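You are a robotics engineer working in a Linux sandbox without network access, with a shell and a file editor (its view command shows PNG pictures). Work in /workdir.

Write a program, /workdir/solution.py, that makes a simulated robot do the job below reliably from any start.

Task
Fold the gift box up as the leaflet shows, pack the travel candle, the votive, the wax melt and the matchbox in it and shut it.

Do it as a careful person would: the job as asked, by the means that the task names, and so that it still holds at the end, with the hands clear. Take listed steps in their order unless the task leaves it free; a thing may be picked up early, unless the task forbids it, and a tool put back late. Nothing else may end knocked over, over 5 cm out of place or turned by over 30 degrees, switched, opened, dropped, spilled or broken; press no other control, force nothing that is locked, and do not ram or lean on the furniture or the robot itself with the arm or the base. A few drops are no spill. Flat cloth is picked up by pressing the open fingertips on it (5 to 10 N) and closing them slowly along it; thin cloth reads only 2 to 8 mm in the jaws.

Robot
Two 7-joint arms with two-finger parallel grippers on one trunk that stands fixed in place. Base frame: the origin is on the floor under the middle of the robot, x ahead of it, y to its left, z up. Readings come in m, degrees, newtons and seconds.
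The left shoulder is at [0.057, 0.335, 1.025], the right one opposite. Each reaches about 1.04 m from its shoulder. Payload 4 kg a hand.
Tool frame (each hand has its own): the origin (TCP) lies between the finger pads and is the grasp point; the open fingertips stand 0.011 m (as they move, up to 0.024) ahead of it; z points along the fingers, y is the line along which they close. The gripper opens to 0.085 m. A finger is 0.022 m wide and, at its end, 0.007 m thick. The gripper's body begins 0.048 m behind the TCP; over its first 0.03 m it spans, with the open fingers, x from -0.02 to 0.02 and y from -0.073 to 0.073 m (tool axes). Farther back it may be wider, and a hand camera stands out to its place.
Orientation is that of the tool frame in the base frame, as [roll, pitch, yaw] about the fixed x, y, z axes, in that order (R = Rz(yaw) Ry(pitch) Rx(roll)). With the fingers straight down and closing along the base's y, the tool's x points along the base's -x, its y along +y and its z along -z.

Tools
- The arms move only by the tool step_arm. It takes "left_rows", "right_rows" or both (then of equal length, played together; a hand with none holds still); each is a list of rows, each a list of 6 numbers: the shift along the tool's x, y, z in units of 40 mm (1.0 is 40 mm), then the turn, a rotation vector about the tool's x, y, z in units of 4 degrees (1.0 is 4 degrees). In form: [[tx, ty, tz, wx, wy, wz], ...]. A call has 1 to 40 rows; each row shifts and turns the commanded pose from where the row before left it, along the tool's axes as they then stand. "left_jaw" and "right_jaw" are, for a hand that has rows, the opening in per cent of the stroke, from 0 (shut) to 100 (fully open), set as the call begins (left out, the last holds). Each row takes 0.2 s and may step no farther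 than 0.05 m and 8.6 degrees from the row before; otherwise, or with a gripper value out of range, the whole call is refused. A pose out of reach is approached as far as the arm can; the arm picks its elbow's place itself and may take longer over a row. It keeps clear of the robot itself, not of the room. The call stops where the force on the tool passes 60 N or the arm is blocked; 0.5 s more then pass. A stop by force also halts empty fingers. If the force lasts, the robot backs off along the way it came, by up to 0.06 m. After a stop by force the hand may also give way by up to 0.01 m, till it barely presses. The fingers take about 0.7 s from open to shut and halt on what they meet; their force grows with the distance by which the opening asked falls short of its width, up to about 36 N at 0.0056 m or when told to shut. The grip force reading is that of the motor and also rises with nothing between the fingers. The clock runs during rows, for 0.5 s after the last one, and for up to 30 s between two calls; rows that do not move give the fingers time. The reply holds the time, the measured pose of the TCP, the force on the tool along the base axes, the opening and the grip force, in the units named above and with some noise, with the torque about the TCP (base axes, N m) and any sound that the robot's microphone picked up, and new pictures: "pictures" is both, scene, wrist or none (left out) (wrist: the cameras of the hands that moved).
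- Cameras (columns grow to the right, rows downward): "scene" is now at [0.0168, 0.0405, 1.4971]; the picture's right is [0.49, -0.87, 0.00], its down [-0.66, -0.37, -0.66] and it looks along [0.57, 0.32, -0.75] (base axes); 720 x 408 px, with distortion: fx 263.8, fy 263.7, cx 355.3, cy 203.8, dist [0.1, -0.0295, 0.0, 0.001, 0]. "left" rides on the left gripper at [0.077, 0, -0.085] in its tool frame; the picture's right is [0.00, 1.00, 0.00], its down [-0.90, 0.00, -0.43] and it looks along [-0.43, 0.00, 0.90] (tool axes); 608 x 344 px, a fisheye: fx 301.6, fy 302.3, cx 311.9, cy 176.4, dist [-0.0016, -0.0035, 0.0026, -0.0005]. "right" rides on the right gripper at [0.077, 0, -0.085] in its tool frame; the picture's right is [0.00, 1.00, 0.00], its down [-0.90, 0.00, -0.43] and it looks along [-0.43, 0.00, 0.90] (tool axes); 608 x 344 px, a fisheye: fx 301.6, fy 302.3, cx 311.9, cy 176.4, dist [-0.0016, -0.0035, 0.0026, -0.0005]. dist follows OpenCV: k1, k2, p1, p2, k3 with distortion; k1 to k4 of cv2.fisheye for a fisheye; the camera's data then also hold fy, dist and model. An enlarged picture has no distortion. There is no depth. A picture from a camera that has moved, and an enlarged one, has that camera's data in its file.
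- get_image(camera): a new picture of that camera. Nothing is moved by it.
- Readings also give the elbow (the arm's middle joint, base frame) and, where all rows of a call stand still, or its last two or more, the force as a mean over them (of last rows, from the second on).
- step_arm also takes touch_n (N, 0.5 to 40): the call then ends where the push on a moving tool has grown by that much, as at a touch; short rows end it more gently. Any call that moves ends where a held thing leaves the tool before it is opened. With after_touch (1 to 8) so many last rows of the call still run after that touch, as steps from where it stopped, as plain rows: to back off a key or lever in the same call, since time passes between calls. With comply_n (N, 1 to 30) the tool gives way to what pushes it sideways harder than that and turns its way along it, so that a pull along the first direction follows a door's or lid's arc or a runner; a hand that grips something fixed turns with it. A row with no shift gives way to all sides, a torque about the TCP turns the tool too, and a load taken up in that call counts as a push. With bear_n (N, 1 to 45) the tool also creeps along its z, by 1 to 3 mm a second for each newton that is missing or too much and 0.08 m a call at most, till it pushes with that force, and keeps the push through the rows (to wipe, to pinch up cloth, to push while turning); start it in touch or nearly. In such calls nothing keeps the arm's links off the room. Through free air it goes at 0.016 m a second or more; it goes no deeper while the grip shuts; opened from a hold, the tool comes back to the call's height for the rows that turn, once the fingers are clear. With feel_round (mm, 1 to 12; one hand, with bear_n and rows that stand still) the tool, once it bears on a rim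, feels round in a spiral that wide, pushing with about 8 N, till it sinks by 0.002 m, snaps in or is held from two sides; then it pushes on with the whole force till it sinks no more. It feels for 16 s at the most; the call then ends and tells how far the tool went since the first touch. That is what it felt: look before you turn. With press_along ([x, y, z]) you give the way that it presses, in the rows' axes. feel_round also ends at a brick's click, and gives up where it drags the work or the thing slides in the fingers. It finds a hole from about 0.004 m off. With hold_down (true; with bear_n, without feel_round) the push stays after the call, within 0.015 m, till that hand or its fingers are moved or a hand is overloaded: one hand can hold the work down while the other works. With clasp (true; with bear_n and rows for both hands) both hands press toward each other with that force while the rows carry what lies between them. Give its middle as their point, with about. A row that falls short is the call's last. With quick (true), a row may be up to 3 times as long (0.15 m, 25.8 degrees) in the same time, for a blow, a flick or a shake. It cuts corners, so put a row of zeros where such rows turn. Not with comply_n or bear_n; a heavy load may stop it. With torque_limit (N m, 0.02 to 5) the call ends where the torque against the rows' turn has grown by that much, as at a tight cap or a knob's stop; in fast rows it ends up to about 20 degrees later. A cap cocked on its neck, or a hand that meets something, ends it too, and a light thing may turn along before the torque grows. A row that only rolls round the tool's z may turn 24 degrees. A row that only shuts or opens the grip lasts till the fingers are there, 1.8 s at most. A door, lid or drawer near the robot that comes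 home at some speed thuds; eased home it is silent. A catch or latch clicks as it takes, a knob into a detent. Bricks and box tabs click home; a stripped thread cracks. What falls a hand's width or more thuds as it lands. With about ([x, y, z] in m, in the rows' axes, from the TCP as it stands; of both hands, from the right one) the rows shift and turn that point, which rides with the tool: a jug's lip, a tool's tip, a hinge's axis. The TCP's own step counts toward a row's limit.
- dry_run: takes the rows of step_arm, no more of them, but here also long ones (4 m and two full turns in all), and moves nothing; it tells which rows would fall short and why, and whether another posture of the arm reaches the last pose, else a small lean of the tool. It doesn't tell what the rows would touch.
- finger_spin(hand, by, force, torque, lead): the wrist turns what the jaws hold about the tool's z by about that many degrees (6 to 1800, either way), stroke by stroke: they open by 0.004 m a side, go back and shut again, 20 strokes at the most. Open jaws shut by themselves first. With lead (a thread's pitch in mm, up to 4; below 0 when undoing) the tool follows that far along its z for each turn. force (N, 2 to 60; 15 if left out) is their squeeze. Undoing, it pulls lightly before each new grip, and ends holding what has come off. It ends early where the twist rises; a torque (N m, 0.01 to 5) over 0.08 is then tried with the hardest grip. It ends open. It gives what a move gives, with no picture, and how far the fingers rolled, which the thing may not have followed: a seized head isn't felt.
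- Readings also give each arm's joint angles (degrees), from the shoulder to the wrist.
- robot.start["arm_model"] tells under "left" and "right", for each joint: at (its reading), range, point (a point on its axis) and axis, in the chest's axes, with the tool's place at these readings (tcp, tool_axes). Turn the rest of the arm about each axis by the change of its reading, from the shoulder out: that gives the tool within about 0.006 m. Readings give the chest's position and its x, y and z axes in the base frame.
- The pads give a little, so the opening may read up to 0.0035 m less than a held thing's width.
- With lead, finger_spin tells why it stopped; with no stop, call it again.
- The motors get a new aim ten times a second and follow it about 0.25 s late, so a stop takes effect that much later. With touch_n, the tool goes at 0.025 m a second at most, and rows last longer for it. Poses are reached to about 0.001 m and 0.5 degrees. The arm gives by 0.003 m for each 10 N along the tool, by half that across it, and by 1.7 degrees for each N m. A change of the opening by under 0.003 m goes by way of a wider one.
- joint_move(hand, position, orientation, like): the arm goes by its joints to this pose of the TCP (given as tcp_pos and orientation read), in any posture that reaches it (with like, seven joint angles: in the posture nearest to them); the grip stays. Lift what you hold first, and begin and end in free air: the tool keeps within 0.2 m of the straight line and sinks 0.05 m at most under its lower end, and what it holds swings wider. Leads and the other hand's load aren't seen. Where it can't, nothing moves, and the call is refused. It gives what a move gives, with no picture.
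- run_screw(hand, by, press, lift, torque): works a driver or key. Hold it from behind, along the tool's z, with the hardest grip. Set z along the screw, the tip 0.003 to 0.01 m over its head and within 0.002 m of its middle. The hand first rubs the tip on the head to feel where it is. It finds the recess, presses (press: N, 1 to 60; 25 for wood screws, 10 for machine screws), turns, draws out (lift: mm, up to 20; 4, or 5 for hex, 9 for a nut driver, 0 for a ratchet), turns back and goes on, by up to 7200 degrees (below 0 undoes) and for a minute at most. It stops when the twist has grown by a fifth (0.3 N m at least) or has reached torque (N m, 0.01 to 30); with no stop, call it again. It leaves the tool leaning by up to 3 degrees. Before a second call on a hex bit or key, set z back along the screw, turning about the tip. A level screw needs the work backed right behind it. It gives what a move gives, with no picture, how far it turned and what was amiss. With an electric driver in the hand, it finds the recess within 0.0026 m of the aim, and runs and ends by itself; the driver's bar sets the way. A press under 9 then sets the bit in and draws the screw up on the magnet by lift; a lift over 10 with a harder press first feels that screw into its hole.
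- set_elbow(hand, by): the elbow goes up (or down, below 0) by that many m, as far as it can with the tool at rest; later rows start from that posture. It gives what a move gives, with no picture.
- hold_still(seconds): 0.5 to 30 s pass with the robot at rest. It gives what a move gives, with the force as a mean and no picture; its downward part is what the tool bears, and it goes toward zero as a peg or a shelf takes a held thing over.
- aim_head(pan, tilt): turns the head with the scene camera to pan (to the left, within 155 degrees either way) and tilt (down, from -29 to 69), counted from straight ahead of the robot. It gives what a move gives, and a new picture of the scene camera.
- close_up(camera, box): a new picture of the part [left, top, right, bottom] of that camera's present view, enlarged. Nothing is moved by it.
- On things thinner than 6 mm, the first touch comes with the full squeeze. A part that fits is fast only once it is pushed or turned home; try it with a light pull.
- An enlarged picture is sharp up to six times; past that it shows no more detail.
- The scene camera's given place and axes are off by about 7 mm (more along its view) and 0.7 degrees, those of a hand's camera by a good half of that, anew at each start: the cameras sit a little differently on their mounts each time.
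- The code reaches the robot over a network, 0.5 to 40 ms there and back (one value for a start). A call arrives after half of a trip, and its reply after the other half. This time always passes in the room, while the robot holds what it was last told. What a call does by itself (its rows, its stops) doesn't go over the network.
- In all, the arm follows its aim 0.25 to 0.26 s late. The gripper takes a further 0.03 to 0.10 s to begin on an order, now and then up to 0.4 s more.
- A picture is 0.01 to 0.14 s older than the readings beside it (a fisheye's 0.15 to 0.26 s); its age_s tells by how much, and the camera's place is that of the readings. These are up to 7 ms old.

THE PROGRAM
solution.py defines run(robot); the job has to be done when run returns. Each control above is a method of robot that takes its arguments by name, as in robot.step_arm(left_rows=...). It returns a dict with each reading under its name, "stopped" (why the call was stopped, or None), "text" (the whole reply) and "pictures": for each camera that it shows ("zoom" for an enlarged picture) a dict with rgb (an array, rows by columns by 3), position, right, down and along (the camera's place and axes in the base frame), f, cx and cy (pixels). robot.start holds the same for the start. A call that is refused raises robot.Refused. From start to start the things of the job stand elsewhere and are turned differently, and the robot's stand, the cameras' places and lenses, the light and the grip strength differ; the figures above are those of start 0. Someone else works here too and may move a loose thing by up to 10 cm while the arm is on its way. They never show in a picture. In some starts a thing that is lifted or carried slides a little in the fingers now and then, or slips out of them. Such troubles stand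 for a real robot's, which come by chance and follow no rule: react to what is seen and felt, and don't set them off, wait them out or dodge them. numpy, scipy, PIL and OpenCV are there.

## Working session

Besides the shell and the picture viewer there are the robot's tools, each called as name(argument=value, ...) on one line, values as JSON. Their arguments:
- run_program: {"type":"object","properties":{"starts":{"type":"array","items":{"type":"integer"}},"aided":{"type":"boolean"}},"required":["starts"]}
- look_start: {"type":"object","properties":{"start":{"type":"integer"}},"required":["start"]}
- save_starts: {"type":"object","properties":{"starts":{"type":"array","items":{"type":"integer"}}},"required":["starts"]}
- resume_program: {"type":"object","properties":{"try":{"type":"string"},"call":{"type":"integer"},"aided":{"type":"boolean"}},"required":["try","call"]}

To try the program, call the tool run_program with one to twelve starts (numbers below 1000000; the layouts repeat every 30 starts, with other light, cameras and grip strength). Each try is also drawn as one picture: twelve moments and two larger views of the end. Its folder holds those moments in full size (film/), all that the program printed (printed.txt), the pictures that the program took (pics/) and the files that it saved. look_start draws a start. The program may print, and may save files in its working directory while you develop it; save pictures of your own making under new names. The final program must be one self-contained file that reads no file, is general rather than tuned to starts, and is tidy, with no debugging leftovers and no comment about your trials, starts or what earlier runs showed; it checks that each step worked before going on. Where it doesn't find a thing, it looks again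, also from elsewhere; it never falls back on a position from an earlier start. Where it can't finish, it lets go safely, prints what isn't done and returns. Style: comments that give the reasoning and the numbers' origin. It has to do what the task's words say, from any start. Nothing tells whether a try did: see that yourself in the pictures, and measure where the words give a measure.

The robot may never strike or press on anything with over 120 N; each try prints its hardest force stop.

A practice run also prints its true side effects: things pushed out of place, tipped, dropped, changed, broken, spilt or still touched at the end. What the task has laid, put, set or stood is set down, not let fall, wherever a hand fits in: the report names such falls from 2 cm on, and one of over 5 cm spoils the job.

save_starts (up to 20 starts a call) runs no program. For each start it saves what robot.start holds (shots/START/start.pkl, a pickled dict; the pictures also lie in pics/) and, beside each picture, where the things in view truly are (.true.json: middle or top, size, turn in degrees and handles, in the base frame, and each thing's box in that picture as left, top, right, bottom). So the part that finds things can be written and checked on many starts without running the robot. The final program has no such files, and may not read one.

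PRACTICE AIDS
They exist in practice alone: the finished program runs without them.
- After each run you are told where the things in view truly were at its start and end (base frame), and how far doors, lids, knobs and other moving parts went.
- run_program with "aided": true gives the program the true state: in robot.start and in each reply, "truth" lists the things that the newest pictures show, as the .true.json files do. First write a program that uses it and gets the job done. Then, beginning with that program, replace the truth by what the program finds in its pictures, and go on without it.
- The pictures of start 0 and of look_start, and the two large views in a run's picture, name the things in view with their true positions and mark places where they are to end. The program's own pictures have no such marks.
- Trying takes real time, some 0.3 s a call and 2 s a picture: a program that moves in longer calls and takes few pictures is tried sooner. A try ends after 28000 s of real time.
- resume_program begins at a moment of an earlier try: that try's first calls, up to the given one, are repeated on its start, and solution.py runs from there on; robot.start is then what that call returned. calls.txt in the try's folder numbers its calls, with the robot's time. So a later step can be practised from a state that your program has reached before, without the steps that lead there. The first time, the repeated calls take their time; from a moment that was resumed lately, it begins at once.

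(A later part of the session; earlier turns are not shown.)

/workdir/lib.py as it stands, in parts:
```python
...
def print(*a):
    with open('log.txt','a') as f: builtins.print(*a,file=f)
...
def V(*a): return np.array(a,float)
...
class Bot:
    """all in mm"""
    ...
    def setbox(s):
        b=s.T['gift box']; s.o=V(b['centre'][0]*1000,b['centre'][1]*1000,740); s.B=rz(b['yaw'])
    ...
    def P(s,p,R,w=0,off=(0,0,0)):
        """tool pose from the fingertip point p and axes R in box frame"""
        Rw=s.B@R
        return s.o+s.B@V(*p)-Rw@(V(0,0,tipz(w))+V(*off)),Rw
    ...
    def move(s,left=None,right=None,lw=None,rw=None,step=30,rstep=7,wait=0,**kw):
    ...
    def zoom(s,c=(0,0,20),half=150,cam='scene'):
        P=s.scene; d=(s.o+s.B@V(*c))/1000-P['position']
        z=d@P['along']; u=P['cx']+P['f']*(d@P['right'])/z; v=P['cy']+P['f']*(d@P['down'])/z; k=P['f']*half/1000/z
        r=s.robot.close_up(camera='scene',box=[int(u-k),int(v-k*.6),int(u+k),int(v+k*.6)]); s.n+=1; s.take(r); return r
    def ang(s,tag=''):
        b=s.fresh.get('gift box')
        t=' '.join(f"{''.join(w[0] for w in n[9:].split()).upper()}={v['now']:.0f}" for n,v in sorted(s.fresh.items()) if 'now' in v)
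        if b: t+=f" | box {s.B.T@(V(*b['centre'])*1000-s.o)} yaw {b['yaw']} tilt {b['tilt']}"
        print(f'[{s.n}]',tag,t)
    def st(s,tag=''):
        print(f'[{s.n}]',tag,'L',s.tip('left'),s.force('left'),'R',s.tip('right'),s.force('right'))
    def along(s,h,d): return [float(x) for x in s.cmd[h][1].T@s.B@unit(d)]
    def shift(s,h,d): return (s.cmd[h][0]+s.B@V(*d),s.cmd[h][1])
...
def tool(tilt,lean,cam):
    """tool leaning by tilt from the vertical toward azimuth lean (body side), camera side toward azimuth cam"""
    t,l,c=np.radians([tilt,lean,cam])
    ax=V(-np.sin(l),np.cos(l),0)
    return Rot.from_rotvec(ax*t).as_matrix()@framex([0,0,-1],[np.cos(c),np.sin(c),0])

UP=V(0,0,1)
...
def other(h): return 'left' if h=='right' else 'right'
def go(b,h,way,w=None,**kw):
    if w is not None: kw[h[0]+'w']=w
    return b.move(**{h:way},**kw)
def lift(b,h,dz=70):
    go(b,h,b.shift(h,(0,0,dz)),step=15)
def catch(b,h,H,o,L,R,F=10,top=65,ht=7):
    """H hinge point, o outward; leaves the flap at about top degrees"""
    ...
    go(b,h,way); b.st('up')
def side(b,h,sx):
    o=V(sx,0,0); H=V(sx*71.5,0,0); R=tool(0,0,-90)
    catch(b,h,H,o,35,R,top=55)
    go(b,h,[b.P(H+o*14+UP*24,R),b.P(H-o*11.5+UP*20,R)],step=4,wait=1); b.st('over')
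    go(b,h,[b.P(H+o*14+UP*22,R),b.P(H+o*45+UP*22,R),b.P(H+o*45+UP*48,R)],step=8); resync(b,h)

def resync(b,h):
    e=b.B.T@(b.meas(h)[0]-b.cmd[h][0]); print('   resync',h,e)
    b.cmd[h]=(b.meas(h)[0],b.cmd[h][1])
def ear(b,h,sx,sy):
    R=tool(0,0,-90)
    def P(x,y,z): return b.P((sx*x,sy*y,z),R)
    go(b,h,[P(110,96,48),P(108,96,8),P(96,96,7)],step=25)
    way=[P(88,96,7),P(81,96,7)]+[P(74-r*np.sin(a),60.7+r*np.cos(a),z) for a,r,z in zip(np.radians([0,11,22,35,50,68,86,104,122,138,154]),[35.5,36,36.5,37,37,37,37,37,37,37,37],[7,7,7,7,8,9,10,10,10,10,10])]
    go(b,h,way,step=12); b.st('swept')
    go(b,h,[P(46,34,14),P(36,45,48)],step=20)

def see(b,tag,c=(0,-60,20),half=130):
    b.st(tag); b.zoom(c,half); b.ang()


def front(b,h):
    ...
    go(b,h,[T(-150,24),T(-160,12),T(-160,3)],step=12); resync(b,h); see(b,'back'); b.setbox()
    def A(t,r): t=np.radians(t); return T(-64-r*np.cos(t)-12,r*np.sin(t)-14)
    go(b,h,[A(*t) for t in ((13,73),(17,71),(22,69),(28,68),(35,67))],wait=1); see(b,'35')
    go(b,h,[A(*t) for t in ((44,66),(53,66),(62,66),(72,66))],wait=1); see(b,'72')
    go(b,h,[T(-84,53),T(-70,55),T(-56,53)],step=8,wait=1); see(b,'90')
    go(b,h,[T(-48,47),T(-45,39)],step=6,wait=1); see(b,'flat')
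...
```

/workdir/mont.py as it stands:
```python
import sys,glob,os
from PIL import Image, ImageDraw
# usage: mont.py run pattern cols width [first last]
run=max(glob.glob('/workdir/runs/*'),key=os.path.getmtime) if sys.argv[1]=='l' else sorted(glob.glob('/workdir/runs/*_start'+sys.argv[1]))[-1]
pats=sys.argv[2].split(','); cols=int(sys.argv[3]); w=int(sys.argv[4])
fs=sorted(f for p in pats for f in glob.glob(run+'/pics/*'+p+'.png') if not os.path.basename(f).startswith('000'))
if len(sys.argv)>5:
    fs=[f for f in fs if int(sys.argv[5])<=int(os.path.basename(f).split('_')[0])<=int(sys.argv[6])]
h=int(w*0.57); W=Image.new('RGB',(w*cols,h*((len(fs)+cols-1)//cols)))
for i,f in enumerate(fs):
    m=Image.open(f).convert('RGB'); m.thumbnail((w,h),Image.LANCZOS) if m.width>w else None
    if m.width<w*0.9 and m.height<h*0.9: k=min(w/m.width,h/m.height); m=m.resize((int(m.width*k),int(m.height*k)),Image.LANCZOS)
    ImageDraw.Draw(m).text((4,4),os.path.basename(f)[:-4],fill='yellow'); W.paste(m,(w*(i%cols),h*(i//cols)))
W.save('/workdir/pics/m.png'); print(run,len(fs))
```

```bash
cd /workdir && for r in 005 006 007 008 009 010; do echo == $r; grep -h 'RS=\|LS=' runs/${r}_start*/log.txt runs/${r}_start*/printed.txt 2>/dev/null | cut -c1-120 | head -24; done
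```

```text
== 005
[14] 5 BW=0 FW=0 IW=-0 LBE=0 LFE=0 LS=0 RBE=0 RFE=-0 RS=0 WT=-0 | box [1.  0.1 1. ] yaw -96.0 tilt 0
[16] 10 BW=0 FW=0 IW=-0 LBE=0 LFE=0 LS=0 RBE=0 RFE=-0 RS=0 WT=-0 | box [1.  0.1 1. ] yaw -96.0 tilt 0
[18] 20 BW=0 FW=0 IW=-0 LBE=0 LFE=0 LS=0 RBE=0 RFE=-0 RS=0 WT=-0 | box [1.  0.1 1. ] yaw -96.0 tilt 0
[20] 30 BW=0 FW=0 IW=-0 LBE=0 LFE=0 LS=0 RBE=0 RFE=-0 RS=0 WT=-0 | box [1.  0.1 1. ] yaw -96.0 tilt 0
[22] released BW=0 FW=0 IW=-0 LBE=0 LFE=0 LS=0 RBE=0 RFE=-0 RS=0 WT=-0 | box [1.  0.1 1. ] yaw -96.0 tilt 0
== 006
== 007
[11]  BW=0 FW=0 IW=-0 LBE=0 LFE=0 LS=0 RBE=0 RFE=-0 RS=0 WT=-0 | box [0. 0. 1.] yaw -96.0 tilt 0
[13] released BW=0 FW=0 IW=-0 LBE=0 LFE=0 LS=0 RBE=0 RFE=-0 RS=0 WT=-0 | box [0. 0. 1.] yaw -96.0 tilt 0
[21]  BW=0 FW=0 IW=-0 LBE=0 LFE=0 LS=0 RBE=0 RFE=0 RS=0 WT=-0 | box [0. 0. 1.] yaw -96.0 tilt 0
[23] released BW=0 FW=0 IW=-0 LBE=0 LFE=0 LS=0 RBE=0 RFE=0 RS=0 WT=-0 | box [0. 0. 1.] yaw -96.0 tilt 0
[31]  BW=0 FW=0 IW=-0 LBE=0 LFE=0 LS=0 RBE=0 RFE=0 RS=0 WT=-0 | box [0. 0. 1.] yaw -96.0 tilt 0
[33] released BW=0 FW=0 IW=-0 LBE=0 LFE=0 LS=0 RBE=0 RFE=0 RS=0 WT=-0 | box [0. 0. 1.] yaw -96.0 tilt 0
[41]  BW=0 FW=0 IW=-0 LBE=0 LFE=0 LS=0 RBE=0 RFE=0 RS=0 WT=-0 | box [-0.1  1.   1. ] yaw -96.0 tilt 0
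[43] released BW=0 FW=0 IW=-0 LBE=0 LFE=0 LS=0 RBE=0 RFE=0 RS=0 WT=-0 | box [-0.1  1.   1. ] yaw -96.0 tilt 0
== 008
[10]  BW=0 FW=0 IW=-0 LBE=0 LFE=0 LS=0 RBE=0 RFE=-0 RS=23 WT=-0 | box [0. 0. 1.] yaw -96.0 tilt 0
[12]  BW=0 FW=0 IW=-0 LBE=0 LFE=0 LS=0 RBE=0 RFE=-0 RS=29 WT=-0 | box [-2.2  1.8  1. ] yaw -96.0 tilt 0
[14] released BW=0 FW=0 IW=-0 LBE=0 LFE=0 LS=0 RBE=0 RFE=-0 RS=10 WT=-0 | box [-2.2  1.8  1. ] yaw -96.0 tilt 0
[18]  BW=0 FW=0 IW=-0 LBE=0 LFE=0 LS=0 RBE=0 RFE=-0 RS=80 WT=-0 | box [-5.3  2.5  1. ] yaw -97.0 tilt 0
[20] released BW=0 FW=0 IW=-0 LBE=0 LFE=0 LS=0 RBE=0 RFE=-0 RS=39 WT=-0 | box [-4.3  2.6  1. ] yaw -97.0 tilt 0
[24]  BW=0 FW=0 IW=-0 LBE=0 LFE=0 LS=0 RBE=0 RFE=-0 RS=99 WT=-0 | box [-4.3  2.6  1. ] yaw -97.0 tilt 0
[26] released BW=0 FW=0 IW=-0 LBE=0 LFE=0 LS=0 RBE=0 RFE=-0 RS=50 WT=-0 | box [-4.3  2.6  1. ] yaw -97.0 tilt 0
[30]  BW=0 FW=0 IW=-0 LBE=0 LFE=0 LS=0 RBE=0 RFE=-0 RS=118 WT=-0 | box [-3.3  2.7  1. ] yaw -97.0 tilt 0
[32] released BW=0 FW=0 IW=-0 LBE=0 LFE=0 LS=0 RBE=0 RFE=-0 RS=61 WT=-0 | box [-3.3  2.7  1. ] yaw -97.0 tilt 0
[36]  BW=0 FW=0 IW=-0 LBE=0 LFE=0 LS=0 RBE=-0 RFE=-0 RS=134 WT=-0 | box [-3.3  2.7  1. ] yaw -97.0 tilt 0
[38] released BW=0 FW=0 IW=-0 LBE=0 LFE=0 LS=0 RBE=-0 RFE=-0 RS=70 WT=-0 | box [-3.3  2.7  1. ] yaw -97.0 tilt 0
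[41] 20s BW=0 FW=0 IW=-0 LBE=0 LFE=0 LS=0 RBE=-0 RFE=-0 RS=90 WT=-0 | box [-2.4  3.8  1. ] yaw -97.0 tilt 0
== 009
[8] 20 BW=0 FW=0 IW=-0 LBE=0 LFE=0 LS=0 RBE=0 RFE=-0 RS=14 WT=-0 | box [1.  0.1 1. ] yaw -97.0 tilt 0
[10] 35 BW=0 FW=0 IW=-0 LBE=0 LFE=0 LS=0 RBE=0 RFE=-0 RS=31 WT=-0 | box [0. 0. 1.] yaw -97.0 tilt 0
[12] 50 BW=0 FW=0 IW=-0 LBE=0 LFE=0 LS=0 RBE=0 RFE=-0 RS=52 WT=-0 | box [0. 0. 1.] yaw -97.0 tilt 0
[14] 65 BW=0 FW=0 IW=-0 LBE=0 LFE=0 LS=0 RBE=0 RFE=-0 RS=73 WT=-0 | box [0. 0. 1.] yaw -97.0 tilt 0
[16]  BW=0 FW=0 IW=-0 LBE=0 LFE=0 LS=0 RBE=-2 RFE=-2 RS=135 WT=-0 | box [0. 0. 1.] yaw -97.0 tilt 0
[18] released 1 BW=0 FW=0 IW=-0 LBE=0 LFE=0 LS=0 RBE=-1 RFE=-1 RS=60 WT=-0 | box [0. 0. 1.] yaw -97.0 tilt 0
[19] 20s BW=0 FW=0 IW=-0 LBE=0 LFE=0 LS=0 RBE=-1 RFE=-1 RS=60 WT=-0 | box [0.9 1.1 1. ] yaw -97.0 tilt 0
[21]  BW=0 FW=0 IW=-0 LBE=0 LFE=0 LS=0 RBE=-5 RFE=-5 RS=137 WT=-0 | box [0.9 1.1 1. ] yaw -97.0 tilt 0
[23] released 2 BW=0 FW=0 IW=-0 LBE=0 LFE=0 LS=0 RBE=-1 RFE=-1 RS=76 WT=-0 | box [0.9 1.1 1. ] yaw -97.0 tilt 0
[25]  BW=0 FW=0 IW=-0 LBE=0 LFE=0 LS=0 RBE=-2 RFE=-2 RS=136 WT=-0 | box [0.9 1.1 1. ] yaw -97.0 tilt 0
[27] released long BW=0 FW=0 IW=-0 LBE=0 LFE=0 LS=0 RBE=-1 RFE=-1 RS=65 WT=-0 | box [0.8 2.1 1. ] yaw -97.0 tilt 0
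[30]  BW=0 FW=0 IW=-0 LBE=0 LFE=0 LS=0 RBE=-53 RFE=-53 RS=154 WT=-0 | box [-0.2  2.   1. ] yaw -96.0 tilt 0
[32] released 14 BW=0 FW=0 IW=-0 LBE=0 LFE=0 LS=0 RBE=-28 RFE=-27 RS=77 WT=-0 | box [-0.2  2.   1. ] yaw -96.0 tilt 0
[35]  BW=0 FW=0 IW=-0 LBE=0 LFE=0 LS=0 RBE=-74 RFE=-74 RS=159 WT=-0 | box [-0.2  2.   1. ] yaw -96.0 tilt 0
[37] released 10 BW=0 FW=0 IW=-0 LBE=0 LFE=0 LS=0 RBE=-35 RFE=-35 RS=79 WT=-0 | box [-0.2  2.   1. ] yaw -96.0 tilt 0
[40]  BW=0 FW=0 IW=-0 LBE=0 LFE=0 LS=0 RBE=-76 RFE=-76 RS=160 WT=-0 | box [-0.3  3.   1. ] yaw -96.0 tilt 0
[42] released 7 BW=0 FW=0 IW=-0 LBE=0 LFE=0 LS=0 RBE=-39 RFE=-39 RS=80 WT=-0 | box [-0.3  3.   1. ] yaw -96.0 tilt 0
[45]  BW=0 FW=0 IW=-0 LBE=0 LFE=0 LS=0 RBE=-79 RFE=-79 RS=161 WT=-0 | box [-0.3  3.   1. ] yaw -96.0 tilt 0
[47] released 4 BW=0 FW=0 IW=-0 LBE=0 LFE=0 LS=0 RBE=-42 RFE=-42 RS=81 WT=-0 | box [-0.3  3.   1. ] yaw -96.0 tilt 0
== 010
[12] side BW=0 FW=0 IW=-0 LBE=0 LFE=0 LS=0 RBE=-1 RFE=-1 RS=71 WT=-0 | box [0.9 1.1 1. ] yaw -96.0 tilt 0
[16]  BW=0 FW=0 IW=-0 LBE=0 LFE=0 LS=0 RBE=-1 RFE=156 RS=78 WT=-0 | box [0.9 1.1 1. ] yaw -96.0 tilt 0
[18]  BW=0 FW=0 IW=-0 LBE=0 LFE=0 LS=0 RBE=-1 RFE=172 RS=93 WT=-0 | box [0.9 1.1 1. ] yaw -96.0 tilt 0
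[21] ear BW=0 FW=0 IW=-0 LBE=0 LFE=0 LS=0 RBE=-1 RFE=91 RS=67 WT=-0 | box [0.9 1.1 1. ] yaw -96.0 tilt 0
[24]  BW=0 FW=0 LBE=1 LFE=0 LS=0 RBE=1 RFE=91 RLW=-0 RS=93 WT=-0 | box [ 3.9 -8.6  1. ] yaw -104.0 tilt 0
[26]  BW=0 FW=0 LBE=1 LFE=0 LS=0 RBE=9 RFE=91 RLW=-0 RS=84 WT=-0 | box [ 3.9 -8.6  1. ] yaw -105.0 tilt 0
[29] ear BW=0 FW=0 LBE=1 LFE=0 LS=0 RBE=1 RFE=91 RLW=-0 RS=71 WT=-0 | box [ 3.9 -8.6  1. ] yaw -105.0 tilt 0
[42] side BW=0 FW=0 IW=-0 LBE=-1 LFE=-1 LS=70 RBE=1 RFE=91 RS=65 WT=-0 | box [ 2.7 -6.8  1. ] yaw -105.0 tilt 0
[49] ear BW=0 FW=0 IW=-0 LBE=-1 LFE=1 LS=70 RBE=1 RFE=91 RS=65 WT=-0 | box [ 3.8 -7.6  1. ] yaw -103.0 tilt 0
[55] ear BW=0 FW=0 IW=-0 LBE=92 LLW=-0 LS=67 RBE=1 RFE=91 RS=65 WT=-0 | box [  1.9 -17.9   1. ] yaw -94.0 tilt 0
```

View /workdir/pics/m.png

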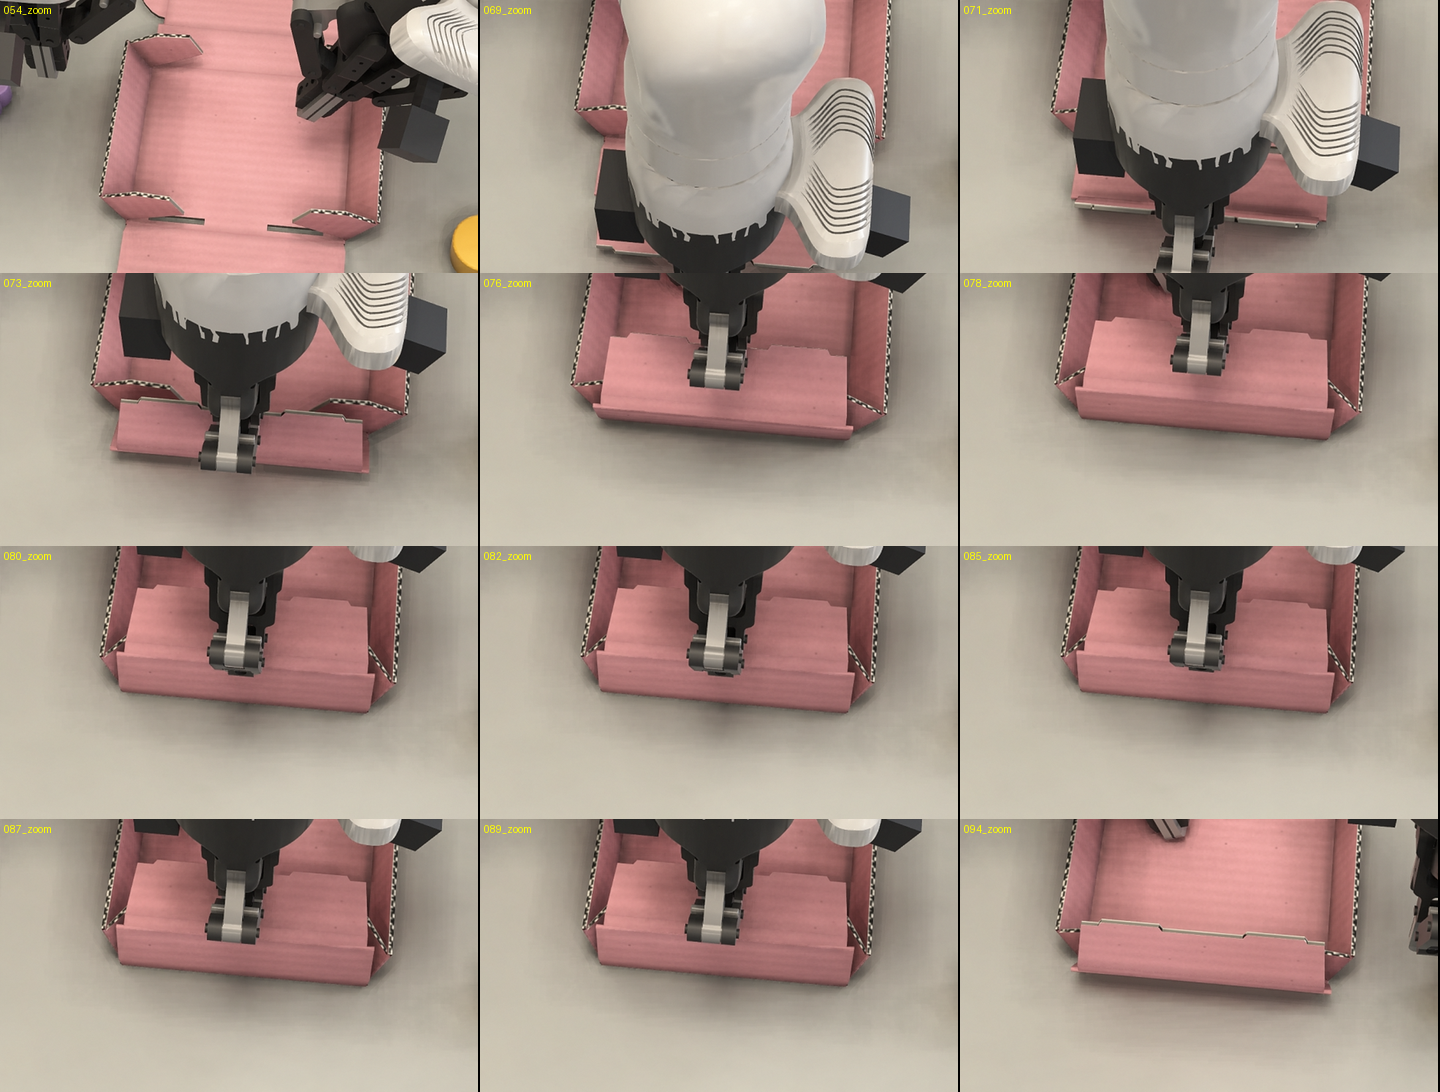

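```bash
cd /workdir && cat runs/009_start1/log.txt runs/009_start1/printed.txt 2>/dev/null | cut -c1-130 | sed -n 14,50p | grep -v 'BW='; python3 - <<'E'
import json,glob
T=json.load(open('shots/1/pics/000_scene.true.json')) if glob.glob('shots/1/pics/000_scene.true.json') else json.load(open(glob.glob('shots/1/pics/*scene*.true.json')[0]))
if isinstance(T,dict): T=T.get('things',T)
for t in T:
    if 'gift' in t['name']: print({k:v for k,v in t.items() if k not in('box',)})
E
```

```text
[13] up L [-44.5   0.    2.9] [-4.8 -5.4 29.6] R [87.3 -0.6 33.1] [ 6.4 -0.3  6.6]
[15]  L [-44.4   0.1   2.9] [-5.  -5.6 29. ] R [58.  -0.1 20.9] [4.  0.4 4. ]
[20]  L [-43.6   0.7   3. ] [-3.5 -4.2 28.5] R [58.8 -0.5 19.8] [6.9 0.6 1.9]
[24]  L [-43.5   0.9   3.1] [-3.3 -4.3 28.8] R [58.4 -1.  20.5] [5.5 0.6 2.1]
[25] held L [-43.7   1.5   3. ] [-3.3 -3.8 28.5] R [57.9 -0.8 20.6] [5.2 0.6 1.8]
[29]  L [-44.5   2.    3. ] [-4.8 -3.2 28.1] R [45.5  1.2 16.6] [16.4 -1.6  9.7]
[34]  L [-44.4   2.3   3. ] [-4.3 -3.  28.4] R [44.3  0.  13.8] [ 9.7 -1.5  8.2]
[39]  L [-44.3   2.4   3. ] [-3.4 -3.1 29.6] R [44.1 -0.2 13.1] [ 9.7 -2.4  9.9]
[44]  L [-44.2   2.6   3. ] [-3.2 -2.5 29.5] R [42.6 -0.7 13.1] [ 8.4 -3.  15.6]
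{'name': 'gift box', 'centre': [0.456, -0.012, 0.741], 'size': [0.143, 0.128, 0.003], 'yaw': -96.0, 'tilt': 0, 'foot_top_z': [0.74, 0.743]}
{'name': 'gift box inside', 'top': [0.457, -0.013, 0.743], 'size': [0.116, 0.091], 'yaw': -96.0}
{'name': 'gift box left side', 'centre': [0.466, 0.076, 0.741], 'moves': 'turns', 'axis': [0.99, -0.11, 0.0], 'pivot': [0.464, 0.059, 0.741], 'now': 0.0, 'shut_open': [90.0, 0.0]}
{'name': 'gift box left front ear', 'centre': [0.384, 0.085, 0.741], 'handles': [[0.368, 0.079, 0.741]], 'moves': 'turns', 'axis': [0.11, 0.99, 0.0], 'pivot': [0.405, 0.084, 0.741], 'now': 0.0, 'shut_open': [90.0, 0.0]}
{'name': 'gift box right side', 'centre': [0.446, -0.101, 0.741], 'moves': 'turns', 'axis': [-0.99, 0.11, 0.0], 'pivot': [0.448, -0.083, 0.741], 'now': 0.0, 'shut_open': [90.0, 0.0]}
{'name': 'gift box left back ear', 'centre': [0.546, 0.067, 0.741], 'handles': [[0.559, 0.058, 0.741]], 'moves': 'turns', 'axis': [-0.11, -0.99, 0.0], 'pivot': [0.526, 0.07, 0.741], 'now': 0.0, 'shut_open': [90.0, 0.0]}
{'name': 'gift box right front ear', 'centre': [0.364, -0.091, 0.741], 'handles': [[0.349, -0.086, 0.741]], 'moves': 'turns', 'axis': [0.11, 0.99, 0.0], 'pivot': [0.385, -0.095, 0.741], 'now': 0.0, 'shut_open': [90.0, 0.0]}
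{'name': 'gift box right back ear', 'centre': [0.526, -0.11, 0.741], 'handles': [[0.541, -0.107, 0.741]], 'moves': 'turns', 'axis': [-0.11, -0.99, 0.0], 'pivot': [0.506, -0.108, 0.741], 'now': 0.0, 'shut_open': [90.0, 0.0]}
{'name': 'gift box front wall', 'centre': [0.374, -0.003, 0.741], 'moves': 'turns', 'axis': [0.11, 0.99, 0.0], 'pivot': [0.392, -0.005, 0.741], 'now': -0.0, 'shut_open': [90.0, 0.0]}
{'name': 'gift box wall top', 'centre': [0.354, -0.001, 0.741], 'moves': 'turns', 'axis': [0.11, 0.99, 0.0], 'pivot': [0.357, -0.001, 0.741], 'now': 0.0, 'shut_open': [90.0, 0.0]}
{'name': 'gift box inner wall', 'centre': [0.333, 0.001, 0.741], 'handles': [[0.324, 0.002, 0.741]], 'moves': 'turns', 'axis': [0.11, 0.99, 0.0], 'pivot': [0.35, -0.001, 0.741], 'now': 0.0, 'shut_open': [90.0, 0.0]}
{'name': 'gift box back wall', 'centre': [0.537, -0.021, 0.741], 'moves': 'turns', 'axis': [-0.11, -0.99, 0.0], 'pivot': [0.519, -0.019, 0.741], 'now': -0.0, 'shut_open': [90.0, 0.0]}
```

```bash
cd /workdir && cat > e1.py <<'E'
def run(robot):
    b=Bot(robot); b.setbox()
    RH=tool(28,170,-90); R=tool(0,0,-90)
    b.move(left=b.P((-25,10,70),RH),right=b.P((125,0,60),R))
    go(b,'left',b.P((-25,10,12),RH))
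    go(b,'left',b.shift('left',(0,0,-15)),touch_n=3,step=2); b.st('touch')
    go(b,'left',b.cmd['left'],wait=6,bear_n=28,comply_n=1,hold_down=True,press_along=b.along('left',-UP)); b.st('hold')
    h='right'
    def T(x,z): return b.P((x,0,z),R)
    go(b,h,[T(115,15)],step=20)
    for x in (91,88,85,80):
        go(b,h,[T(x,15)],step=4,wait=1); see(b,'in',(0,0,20))
        go(b,h,[T(100,15)],step=1.5); see(b,'out',(0,0,20))
    go(b,h,[T(80,24),T(60,20),T(46,12),T(44,2)],step=4,wait=1); see(b,'flat',(0,0,20))
    go(b,h,[T(46,14),T(60,20),T(80,22),T(100,22)],step=3); see(b,'out',(0,0,20))
E
cat lib.py e1.py > solution.py
```

```text
(no output)
```

resume_program(try="013_start1", call=40, aided=true)

```text
start 1: the program ran to its end; ended at 112 s after 26 calls; force stops 0; side effects: gift is still touched; picture: runs/018_start1/film.png
truly, at the start (base frame, m): gift box middle [0.456, -0.012, 0.741], turned -96.0 degrees; travel candle middle [0.413, 0.299, 0.753], turned 32.0 degrees; gift box inside top [0.457, -0.013, 0.743], turned -96.0 degrees; votive middle [0.376, -0.165, 0.754], turned -50.0 degrees; wax melt middle [0.503, 0.171, 0.749], turned 31.0 degrees; matchbox middle [0.425, -0.25, 0.748], turned -29.0 degrees; gift box left side middle [0.466, 0.076, 0.741], turned to 0.0 degrees (shut 90.0, open 0.0); gift box left front ear middle [0.384, 0.085, 0.741], turned to 0.0 degrees (shut 90.0, open 0.0); gift box right side middle [0.446, -0.101, 0.741], turned to 0.0 degrees (shut 90.0, open 0.0); gift box left back ear middle [0.546, 0.067, 0.741], turned to 0.0 degrees (shut 90.0, open 0.0); gift box right front ear middle [0.364, -0.091, 0.741], turned to 0.0 degrees (shut 90.0, open 0.0); gift box right back ear middle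 [0.526, -0.11, 0.741], turned to 0.0 degrees (shut 90.0, open 0.0); gift box front wall middle [0.374, -0.003, 0.741], turned to -0.0 degrees (shut 90.0, open 0.0); gift box wall top middle [0.354, -0.001, 0.741], turned to 0.0 degrees (shut 90.0, open 0.0); gift box inner wall middle [0.333, 0.001, 0.741], turned to 0.0 degrees (shut 90.0, open 0.0); gift box back wall middle [0.537, -0.021, 0.741], turned to -0.0 degrees (shut 90.0, open 0.0)
truly, at the end (base frame, m): gift box middle [0.464, 0.014, 0.741], turned -100.0 degrees; travel candle middle [0.413, 0.299, 0.753], turned 32.0 degrees; gift box inside top [0.466, 0.014, 0.743], turned -100.0 degrees; votive middle [0.376, -0.165, 0.754], turned -50.0 degrees; wax melt middle [0.503, 0.171, 0.749], turned 31.0 degrees; matchbox middle [0.425, -0.25, 0.748], turned -29.0 degrees; gift box right side middle [0.451, -0.062, 0.758], turned to 70.4 degrees (shut 90.0, open 0.0); gift box left side middle [0.478, 0.092, 0.757], turned to 63.6 degrees (shut 90.0, open 0.0); gift box left back ear middle [0.536, 0.064, 0.766], turned to 86.6 degrees (shut 90.0, open 0.0); gift box back wall middle [0.545, 0.0, 0.742], turned to 0.4 degrees (shut 90.0, open 0.0); gift box left front ear middle [0.413, 0.084, 0.766], turned to 85.7 degrees (shut 90.0, open 0.0); gift box right back ear middle [0.515, -0.054, 0.764], turned to 87.6 degrees (shut 90.0, open 0.0); gift box front wall middle [0.384, 0.028, 0.742], turned to 0.7 degrees (shut 90.0, open 0.0); gift box right front ear middle [0.393, -0.032, 0.765], turned to 84.1 degrees (shut 90.0, open 0.0); gift box wall top middle [0.363, 0.032, 0.742], turned to -0.1 degrees (shut 90.0, open 0.0); gift box inner wall middle [0.343, 0.035, 0.742], turned to -0.0 degrees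 (shut 90.0, open 0.0)
truly, parts that move: gift box left side turns from 90 (shut) to 0 (open) degrees: 0 at the start, 0 to 63.6 on the way, 63.6 at the end; gift box left front ear turns from 90 (shut) to 0 (open) degrees: 0 at the start, 0 to 85.9 on the way, 85.7 at the end; gift box right side turns from 90 (shut) to 0 (open) degrees: 0 at the start, 0 to 92.7 on the way, 70.4 at the end; gift box left back ear turns from 90 (shut) to 0 (open) degrees: 0 at the start, 0 to 86.8 on the way, 86.6 at the end; gift box right front ear turns from 90 (shut) to 0 (open) degrees: 0 at the start, 0 to 84.2 on the way, 84.1 at the end; gift box right back ear turns from 90 (shut) to 0 (open) degrees: 0 at the start, 0 to 87.6 on the way, 87.6 at the end; gift box front wall turns from 90 (shut) to 0 (open) degrees: -0 at the start, -0 to 0.7 on the way, 0.7 at the end; gift box wall top turns from 90 (shut) to 0 (open) degrees: 0 at the start, -0.1 to 0 on the way, -0.1 at the end
```

```bash
cd /workdir && ./L | cut -c1-200; python3 mont.py l zoom 3 480 54 200
```

```text
/workdir/runs/018_start1
[4] touch L [-24.4  10.2   5.1] [ 0.2 -0.5  2.4] R [125.   -1.7  60.5] [ 0.2 -0.4 -0.7]
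[5] hold L [-24.3  10.3   3.4] [-1.9 -3.1 22.5] R [125.3  -2.2  60.7] [-0.1 -0.   0.1]
[7] in L [-24.3  10.2   3.4] [-1.6 -1.8 27.9] R [91.1 -2.6 16.2] [1.2 0.1 0.6]
[8]  BW=0 FW=0 IW=-0 LBE=87 LFE=86 LS=64 RBE=88 RFE=84 RS=81 WT=-0 | box [-0.1  1.   1. ] yaw -96.0 tilt 0
[9] out L [-24.3  10.2   3.4] [-0.1 -2.  28.3] R [100.   -2.5  15.2] [0.7 0.3 0.1]
[10]  BW=0 FW=0 IW=-0 LBE=87 LFE=86 LS=64 RBE=88 RFE=84 RS=70 WT=-0 | box [-0.1  1.   1. ] yaw -96.0 tilt 0
[11] in L [-24.3  10.2   3.4] [-0.2 -1.2 28.3] R [88.  -2.9 15.3] [ 1.   0.8 -0.1]
[12]  BW=0 FW=0 IW=-0 LBE=87 LFE=86 LS=64 RBE=88 RFE=84 RS=86 WT=-0 | box [-0.1  1.   1. ] yaw -96.0 tilt 0
[13] out L [-24.3  10.2   3.4] [ 0.5 -1.1 27.2] R [100.2  -1.8  15.8] [-0.2  1.2  0.1]
[14]  BW=0 FW=0 IW=-0 LBE=87 LFE=86 LS=64 RBE=88 RFE=84 RS=70 WT=-0 | box [-0.1  1.   1. ] yaw -96.0 tilt 0
[15] in L [-24.3  10.2   3.4] [ 0.3 -1.3 28.6] R [85.2 -2.4 14.9] [ 1.9  0.8 -0.6]
[16]  BW=0 FW=0 IW=-0 LBE=87 LFE=86 LS=64 RBE=88 RFE=84 RS=91 WT=-0 | box [-0.1  1.   1. ] yaw -96.0 tilt 0
[17] out L [-24.3  10.3   3.4] [-0.3 -1.6 28.6] R [100.7  -2.   15.5] [0.1 0.5 0. ]
[18]  BW=0 FW=0 IW=-0 LBE=87 LFE=86 LS=64 RBE=88 RFE=84 RS=70 WT=-0 | box [-0.1  1.   1. ] yaw -96.0 tilt 0
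[19] in L [-24.3  10.3   3.4] [-1.2 -0.3 29.3] R [84.2 -1.4 15.6] [5.6 0.4 2.1]
[20]  BW=0 FW=0 IW=-0 LBE=87 LFE=86 LS=64 RBE=88 RFE=84 RS=93 WT=-0 | box [-0.1  1.   1. ] yaw -96.0 tilt 0
[21] out L [-24.3  10.3   3.4] [-0.9 -1.1 28.1] R [100.8  -2.4  15.9] [-0.2 -0.3  0.8]
[22]  BW=0 FW=0 IW=-0 LBE=87 LFE=86 LS=64 RBE=88 RFE=84 RS=70 WT=-0 | box [-0.1  1.   1. ] yaw -96.0 tilt 0
[23] flat L [-34.7  12.9   3.2] [-14.5  -1.1  29. ] R [73.6 -1.9 11.2] [32.8  0.3 22.8]
[24]  BW=0 FW=0 IW=-0 LBE=87 LFE=86 LS=64 RBE=88 RFE=84 RS=93 WT=-0 | box [-11.4   2.8   1. ] yaw -97.0 tilt 0
[25] out L [-31.2  13.3   3.3] [-9.7 -0.7 27.7] R [101.1  -2.3  22.7] [ 0.8 -1.   0. ]
[26]  BW=0 FW=1 IW=-0 LBE=87 LFE=86 LS=64 RBE=88 RFE=84 RS=70 WT=-0 | box [-27.6   4.1   1. ] yaw -100.0 tilt 0
/workdir/runs/018_start1 11
```

```bash
cd /workdir && python3 - <<'E'
s=open('lib.py').read()
a=s.index("def side("); e=s.index("def resync")
s=s[:a]+'''def side(b,h,sx):
    o=V(sx,0,0); H=V(sx*71.5,0,0); R=tool(0,0,-90)
    def T(x,z): return b.P((sx*x,0,z),R)
    catch(b,h,H,o,35,R,top=55)
    go(b,h,[T(85.5,24),T(62,20),T(52,13),T(48,2)],step=5,wait=1); see(b,'over',(0,0,20))
    go(b,h,[T(50,16),T(62,28),T(80,40),T(100,44)],step=8); resync(b,h); see(b,'free',(0,0,20))

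'''+s[e:]
a=s.index("def ear("); e=s.index("def see(")
s=s[:a]+'''def ear(b,h,sx,sy):
    R=tool(0,0,-90)
    def P(x,y,z): return b.P((sx*x,sy*y,z),R)
    go(b,h,[P(116,62,46),P(116,64,8)],step=25)
    way=[P(74-r*np.sin(a),60.7+r*np.cos(a),z) for a,r,z in zip(np.radians([-65,-48,-30,-14,0,11,22,35,50,68,86,104,122,138,154]),[39,36,35.5,35.5,35.5,36,36.5,37,37,37,37,37,37,37,37],[7,7,7,7,7,7,7,7,8,9,10,10,10,10,10])]
    go(b,h,way,step=14); b.st('swept')
    go(b,h,[P(46,34,14),P(36,45,48)],step=20)
'''+s[e:]
open('lib.py','w').write(s)
E
cat > e1.py <<'E'
def press(b,g,p,R,n=28):
    go(b,g,b.P(V(*p)+UP*10,R))
    go(b,g,b.shift(g,(0,0,-15)),touch_n=3,step=2)
    go(b,g,b.cmd[g],wait=6,bear_n=n,comply_n=1,hold_down=True,press_along=b.along(g,-UP))
def run(robot):
    b=Bot(robot); b.setbox()
    for h,sx in (('right',1),('left',-1)):
        g=other(h); RH=tool(28,90+90*sx,90+90*sx)
        b.move(**{g:b.P((-32*sx,0,70),RH),h:b.P((125*sx,0,80),tool(0,0,-90))},lw=0,rw=0,step=45)
        press(b,g,(-32*sx,0,2),RH)
        side(b,h,sx)
        for sy in (-1,1):
            ear(b,h,sx,sy)
        go(b,h,b.P((125*sx,0,80),tool(0,0,-90)))
        lift(b,g); resync(b,g)
        b.zoom((0,0,20),150); b.ang('ears'); b.setbox()
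    RH=tool(28,150,-90)
    b.move(left=b.P((-25,35,70),RH),right=b.P((100,-100,90),tool(0,0,-90)))
    press(b,'left',(-25,35,2),RH)
    front(b,'right')
E
python3 - <<'E'
s=open('/workdir/lib.py').read()
a=s.index("    def A(t,r): t=np.radians(t); return T(-64-r*np.cos(t)-12")
s=s[:a]+'''    def A(t,r): t=np.radians(t); return T(-64-r*np.cos(t)-12,r*np.sin(t)-14)
    go(b,h,[A(*t) for t in ((13,74),(19,72),(26,71),(35,71),(44,71),(53,71),(62,70),(72,68))],wait=1); see(b,'72')
    go(b,h,[T(-85,50),T(-73,50)],step=8,wait=1); see(b,'90')
'''
open('/workdir/lib.py','w').write(s)
E
cat lib.py e1.py > solution.py
```

```text
(no output)
```

run_program(starts=[1], aided=true)

```text
start 1: the program ran to its end; ended at 105 s after 59 calls; force stops 0; side effects: gift is still touched; gift inner is still touched; picture: runs/019_start1/film.png
truly, at the start (base frame, m): gift box middle [0.456, -0.012, 0.741], turned -96.0 degrees; travel candle middle [0.413, 0.299, 0.753], turned 32.0 degrees; gift box inside top [0.457, -0.013, 0.743], turned -96.0 degrees; votive middle [0.376, -0.165, 0.754], turned -50.0 degrees; wax melt middle [0.503, 0.171, 0.749], turned 31.0 degrees; matchbox middle [0.425, -0.25, 0.748], turned -29.0 degrees; gift box left side middle [0.466, 0.076, 0.741], turned to 0.0 degrees (shut 90.0, open 0.0); gift box left front ear middle [0.384, 0.085, 0.741], turned to 0.0 degrees (shut 90.0, open 0.0); gift box right side middle [0.446, -0.101, 0.741], turned to 0.0 degrees (shut 90.0, open 0.0); gift box left back ear middle [0.546, 0.067, 0.741], turned to 0.0 degrees (shut 90.0, open 0.0); gift box right front ear middle [0.364, -0.091, 0.741], turned to 0.0 degrees (shut 90.0, open 0.0); gift box right back ear middle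 [0.526, -0.11, 0.741], turned to 0.0 degrees (shut 90.0, open 0.0); gift box front wall middle [0.374, -0.003, 0.741], turned to -0.0 degrees (shut 90.0, open 0.0); gift box wall top middle [0.354, -0.001, 0.741], turned to 0.0 degrees (shut 90.0, open 0.0); gift box inner wall middle [0.333, 0.001, 0.741], turned to 0.0 degrees (shut 90.0, open 0.0); gift box back wall middle [0.537, -0.021, 0.741], turned to -0.0 degrees (shut 90.0, open 0.0)
truly, at the end (base frame, m): gift box middle [0.46, 0.003, 0.741], turned -99.0 degrees; travel candle middle [0.413, 0.299, 0.753], turned 32.0 degrees; gift box inside top [0.462, 0.003, 0.743], turned -99.0 degrees; votive middle [0.376, -0.165, 0.754], turned -50.0 degrees; wax melt middle [0.523, 0.253, 0.749], turned 34.0 degrees; matchbox middle [0.425, -0.25, 0.748], turned -29.0 degrees; gift box inner wall middle [0.39, 0.014, 0.786], turned to 13.3 degrees (shut 90.0, open 0.0); gift box left back ear middle [0.53, 0.052, 0.765], turned to 87.4 degrees (shut 90.0, open 0.0); gift box wall top middle [0.376, 0.016, 0.771], turned to 71.8 degrees (shut 90.0, open 0.0); gift box back wall middle [0.541, -0.009, 0.741], turned to 0.3 degrees (shut 90.0, open 0.0); gift box front wall middle [0.386, 0.014, 0.755], turned to 49.3 degrees (shut 90.0, open 0.0); gift box left side middle [0.472, 0.08, 0.758], turned to 68.9 degrees (shut 90.0, open 0.0); gift box left front ear middle [0.408, 0.069, 0.765], turned to 87.9 degrees (shut 90.0, open 0.0); gift box right front ear middle [0.366, -0.073, 0.742], turned to 0.0 degrees (shut 90.0, open 0.0); gift box lid middle [0.617, -0.02, 0.742], turned to -0.0 degrees (shut 90.0, open 0.0); gift box left lid wing middle [0.631, 0.058, 0.742], turned to -0.0 degrees (shut 90.0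, open 0.0)
truly, parts that move: gift box left side turns from 90 (shut) to 0 (open) degrees: 0 at the start, 0 to 152.9 on the way, 68.9 at the end; gift box left front ear turns from 90 (shut) to 0 (open) degrees: 0 at the start, -47.6 to 172 on the way, 87.9 at the end; gift box right side turns from 90 (shut) to 0 (open) degrees: 0 at the start, 0 to 0.2 on the way, 0.2 at the end; gift box left back ear turns from 90 (shut) to 0 (open) degrees: 0 at the start, -47.6 to 171.7 on the way, 87.4 at the end; gift box right front ear turns from 90 (shut) to 0 (open) degrees: 0 at the start, 0 to 0 on the way, 0 at the end; gift box right back ear turns from 90 (shut) to 0 (open) degrees: 0 at the start, 0 to 0.2 on the way, 0.2 at the end; gift box front wall turns from 90 (shut) to 0 (open) degrees: -0 at the start, -0.1 to 49.3 on the way, 49.3 at the end; gift box wall top turns from 90 (shut) to 0 (open) degrees: 0 at the start, 0 to 71.8 on the way, 71.8 at the end
```

```bash
cd /workdir && ./L | cut -c1-200; python3 mont.py l zoom 3 480
```

```text
/workdir/runs/019_start1
  STOP  ['left hand out of reach, approached as far as the arm can: row 14 (row 14: joint 7 at its end (1 is at the shoulder); short by 0.011 m and 4.0 degrees)']
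  STOP  ['left hand out of reach, approached as far as the arm can: row 1 (row 1: joint 7 at its end (1 is at the shoulder); short by 0.024 m and 3.0 degrees)']
  STOP  ['left hand out of reach, approached as far as the arm can: row 2 (row 2: joint 7 at its end (1 is at the shoulder); short by 0.0 m and 0.0 degrees)']
[8] push L [-45.2  -2.9  58.8] [ 0.1 -0.1  0. ] R [98.7 -1.1 -0.2] [2.  0.1 3. ]
[9] up L [-45.3  -2.8  58.8] [0.3 0.3 0.2] R [82.1 -1.1 27.4] [0.1 1.6 0.1]
[10] over L [-45.2  -2.9  58.9] [-0.4 -0.1  0.5] R [48.1 -0.5  2.6] [1.2 0.7 2.5]
[11]  BW=0 FW=0 IW=0 LBE=0 LFE=0 LS=0 RBE=0 RFE=0 RS=0 WT=0 | box [-16.2   1.3   1. ] yaw -98.0 tilt 0
   resync right [ 0.2 -1.9 -0.6]
[12] free L [-45.2  -2.9  58.8] [-0.6 -0.2  0.6] R [100.2  -2.   43.4] [0.4 0.5 0.6]
[13]  BW=0 FW=0 IW=0 LBE=0 LFE=0 LS=0 RBE=0 RFE=0 RS=0 WT=0 | box [-16.2   1.3   1. ] yaw -98.0 tilt 0
[15] swept L [-45.2  -2.9  58.8] [1.  0.9 0.5] R [ 56.3 -26.4   9.5] [-1.   0.3  1.2]
[18] swept L [-45.2  -2.9  58.8] [-0.1 -0.  -0.1] R [56.7 28.3 10.2] [-0.5 -0.5  0.8]
   resync left [ -0.7   0.3 -10. ]
[22] ears BW=0 FW=0 IW=0 LBE=0 LFE=0 LS=0 RBE=0 RFE=0 RS=0 WT=0 | box [-16.2   1.3   1. ] yaw -98.0 tilt 0
[30] push L [-111.7   -1.    -0.1] [-8.3 -0.3  3.7] R [30.3  0.9  7.4] [ 1.2 -0.4 28.7]
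[31] up L [-94.9  -1.   29.4] [-8.9 -0.7  5.3] R [30.5  0.8  7.4] [ 1.4 -1.  28.7]
[32] over L [-51.2  -0.5  13.5] [-16.4  -7.7  23.3] R [30.8  1.   7.2] [ 1.5  0.4 28.3]
[33]  BW=0 FW=0 IW=-0 LBE=-48 LFE=-48 LS=153 RBE=0 RFE=0 RS=0 WT=-0 | box [0. 0. 1.] yaw -99.0 tilt 0
   resync left [ 5.4 -0.6 -1. ]
[34] free L [-94.6  -0.7  43. ] [-0.4 -0.3  0.2] R [31.   1.   7.4] [ 1.6 -0.6 28.8]
[35]  BW=0 FW=0 IW=-0 LBE=-35 LFE=-35 LS=81 RBE=0 RFE=0 RS=0 WT=-0 | box [0. 0. 1.] yaw -99.0 tilt 0
[37] swept L [-56.3 -29.6  11. ] [ 3.8 -1.6  0.2] R [30.9  1.   7.4] [ 1.4  1.2 30.2]
[40] swept L [-58.3  24.8  10.6] [ 0.3 -0.1  0.7] R [30.9  1.   7.4] [ 2.6 -0.6 29.5]
   resync right [  2.    0.1 -15.1]
[44] ears BW=0 FW=0 IW=-0 LBE=87 LFE=88 LS=69 RBE=0 RFE=0 RS=0 WT=-0 | box [ 1.1 -0.9  1. ] yaw -99.0 tilt 0
[52] push L [-24.1  35.3   4.9] [-0.5 -0.6 27.4] R [  -0.3 -143.5   -0.4] [ 0.2 -6.2  3.3]
[53] up L [-24.   36.4   4.8] [ 0.4  2.4 26.7] R [  -0.2 -126.6   30.1] [ 1.9 -9.2  4.9]
   resync right [-0.1  6.6 -1.4]
[54] back L [-24.   36.4   4.8] [ 0.4  1.8 26.4] R [   0.  -153.5    1.6] [-0.4  0.6  0.1]
[55]  BW=0 FW=1 IW=2 LBE=87 LFE=88 LLW=-0 LS=69 L=-0 RFE=0 WT=15 | box [-0.3  2.   1. ] yaw -99.0 tilt 0
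[56] 72 L [-23.7  34.5   4.8] [-0.2  2.  27.3] R [ -0.5 -97.5  50.8] [ 0.3 -2.8  0.8]
[57]  BW=0 FW=33 IW=14 LBE=87 LFE=88 LLW=-0 LS=69 L=-0 RFE=0 WT=59 | box [0. 0. 1.] yaw -99.0 tilt 0
[58] 90 L [-23.7  34.5   4.8] [ 1.1  1.7 26.4] R [ -0.9 -73.6  49.9] [-0.4 -1.5  2. ]
[59]  BW=0 FW=49 IW=13 LBE=87 LFE=88 LLW=-0 LS=69 L=-0 RFE=0 WT=72 | box [0. 0. 1.] yaw -99.0 tilt 0
/workdir/runs/019_start1 9
```

```bash
cd /workdir && python3 - <<'E'
s=open('lib.py').read()
s=s.replace("[-65,-48,-30,-14,0,11,22,35,50,68,86,104,122,138,154]","[-65,-48,-30,-14,0,11,22,35,50,68,86,104,122,138]")
s=s.replace("go(b,h,[P(46,34,14),P(36,45,48)],step=20)","go(b,h,[P(38,38,14),P(30,45,48)],step=20)")
a=s.index("    def A(t,r): t=np.radians(t); return T(-64-r*np.cos(t)-12")
s=s[:a]+'''    def A(t,r): t=np.radians(t); return T(-64-r*np.cos(t)-12,r*np.sin(t)-8)
    go(b,h,[A(*t) for t in ((9,74),(15,73),(22,72.5),(30,72),(40,72))],wait=1); see(b,'40')
    go(b,h,[A(*t) for t in ((50,72),(60,72),(70,71))],wait=1); see(b,'70')
    go(b,h,[T(-85,60),T(-70,59)],step=8,wait=1); see(b,'90')
    go(b,h,[T(-60,57)],step=8,wait=1); see(b,'90+')
'''
open('/workdir/lib.py','w').write(s)
s=open('e1.py').read()
s=s.replace("RH=tool(28,90+90*sx,90+90*sx)","RH=tool(28,90+90*sx,-90 if sx>0 else 0)")
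open('e1.py','w').write(s)
E
cat lib.py e1.py > solution.py
```

```text
(no output)
```

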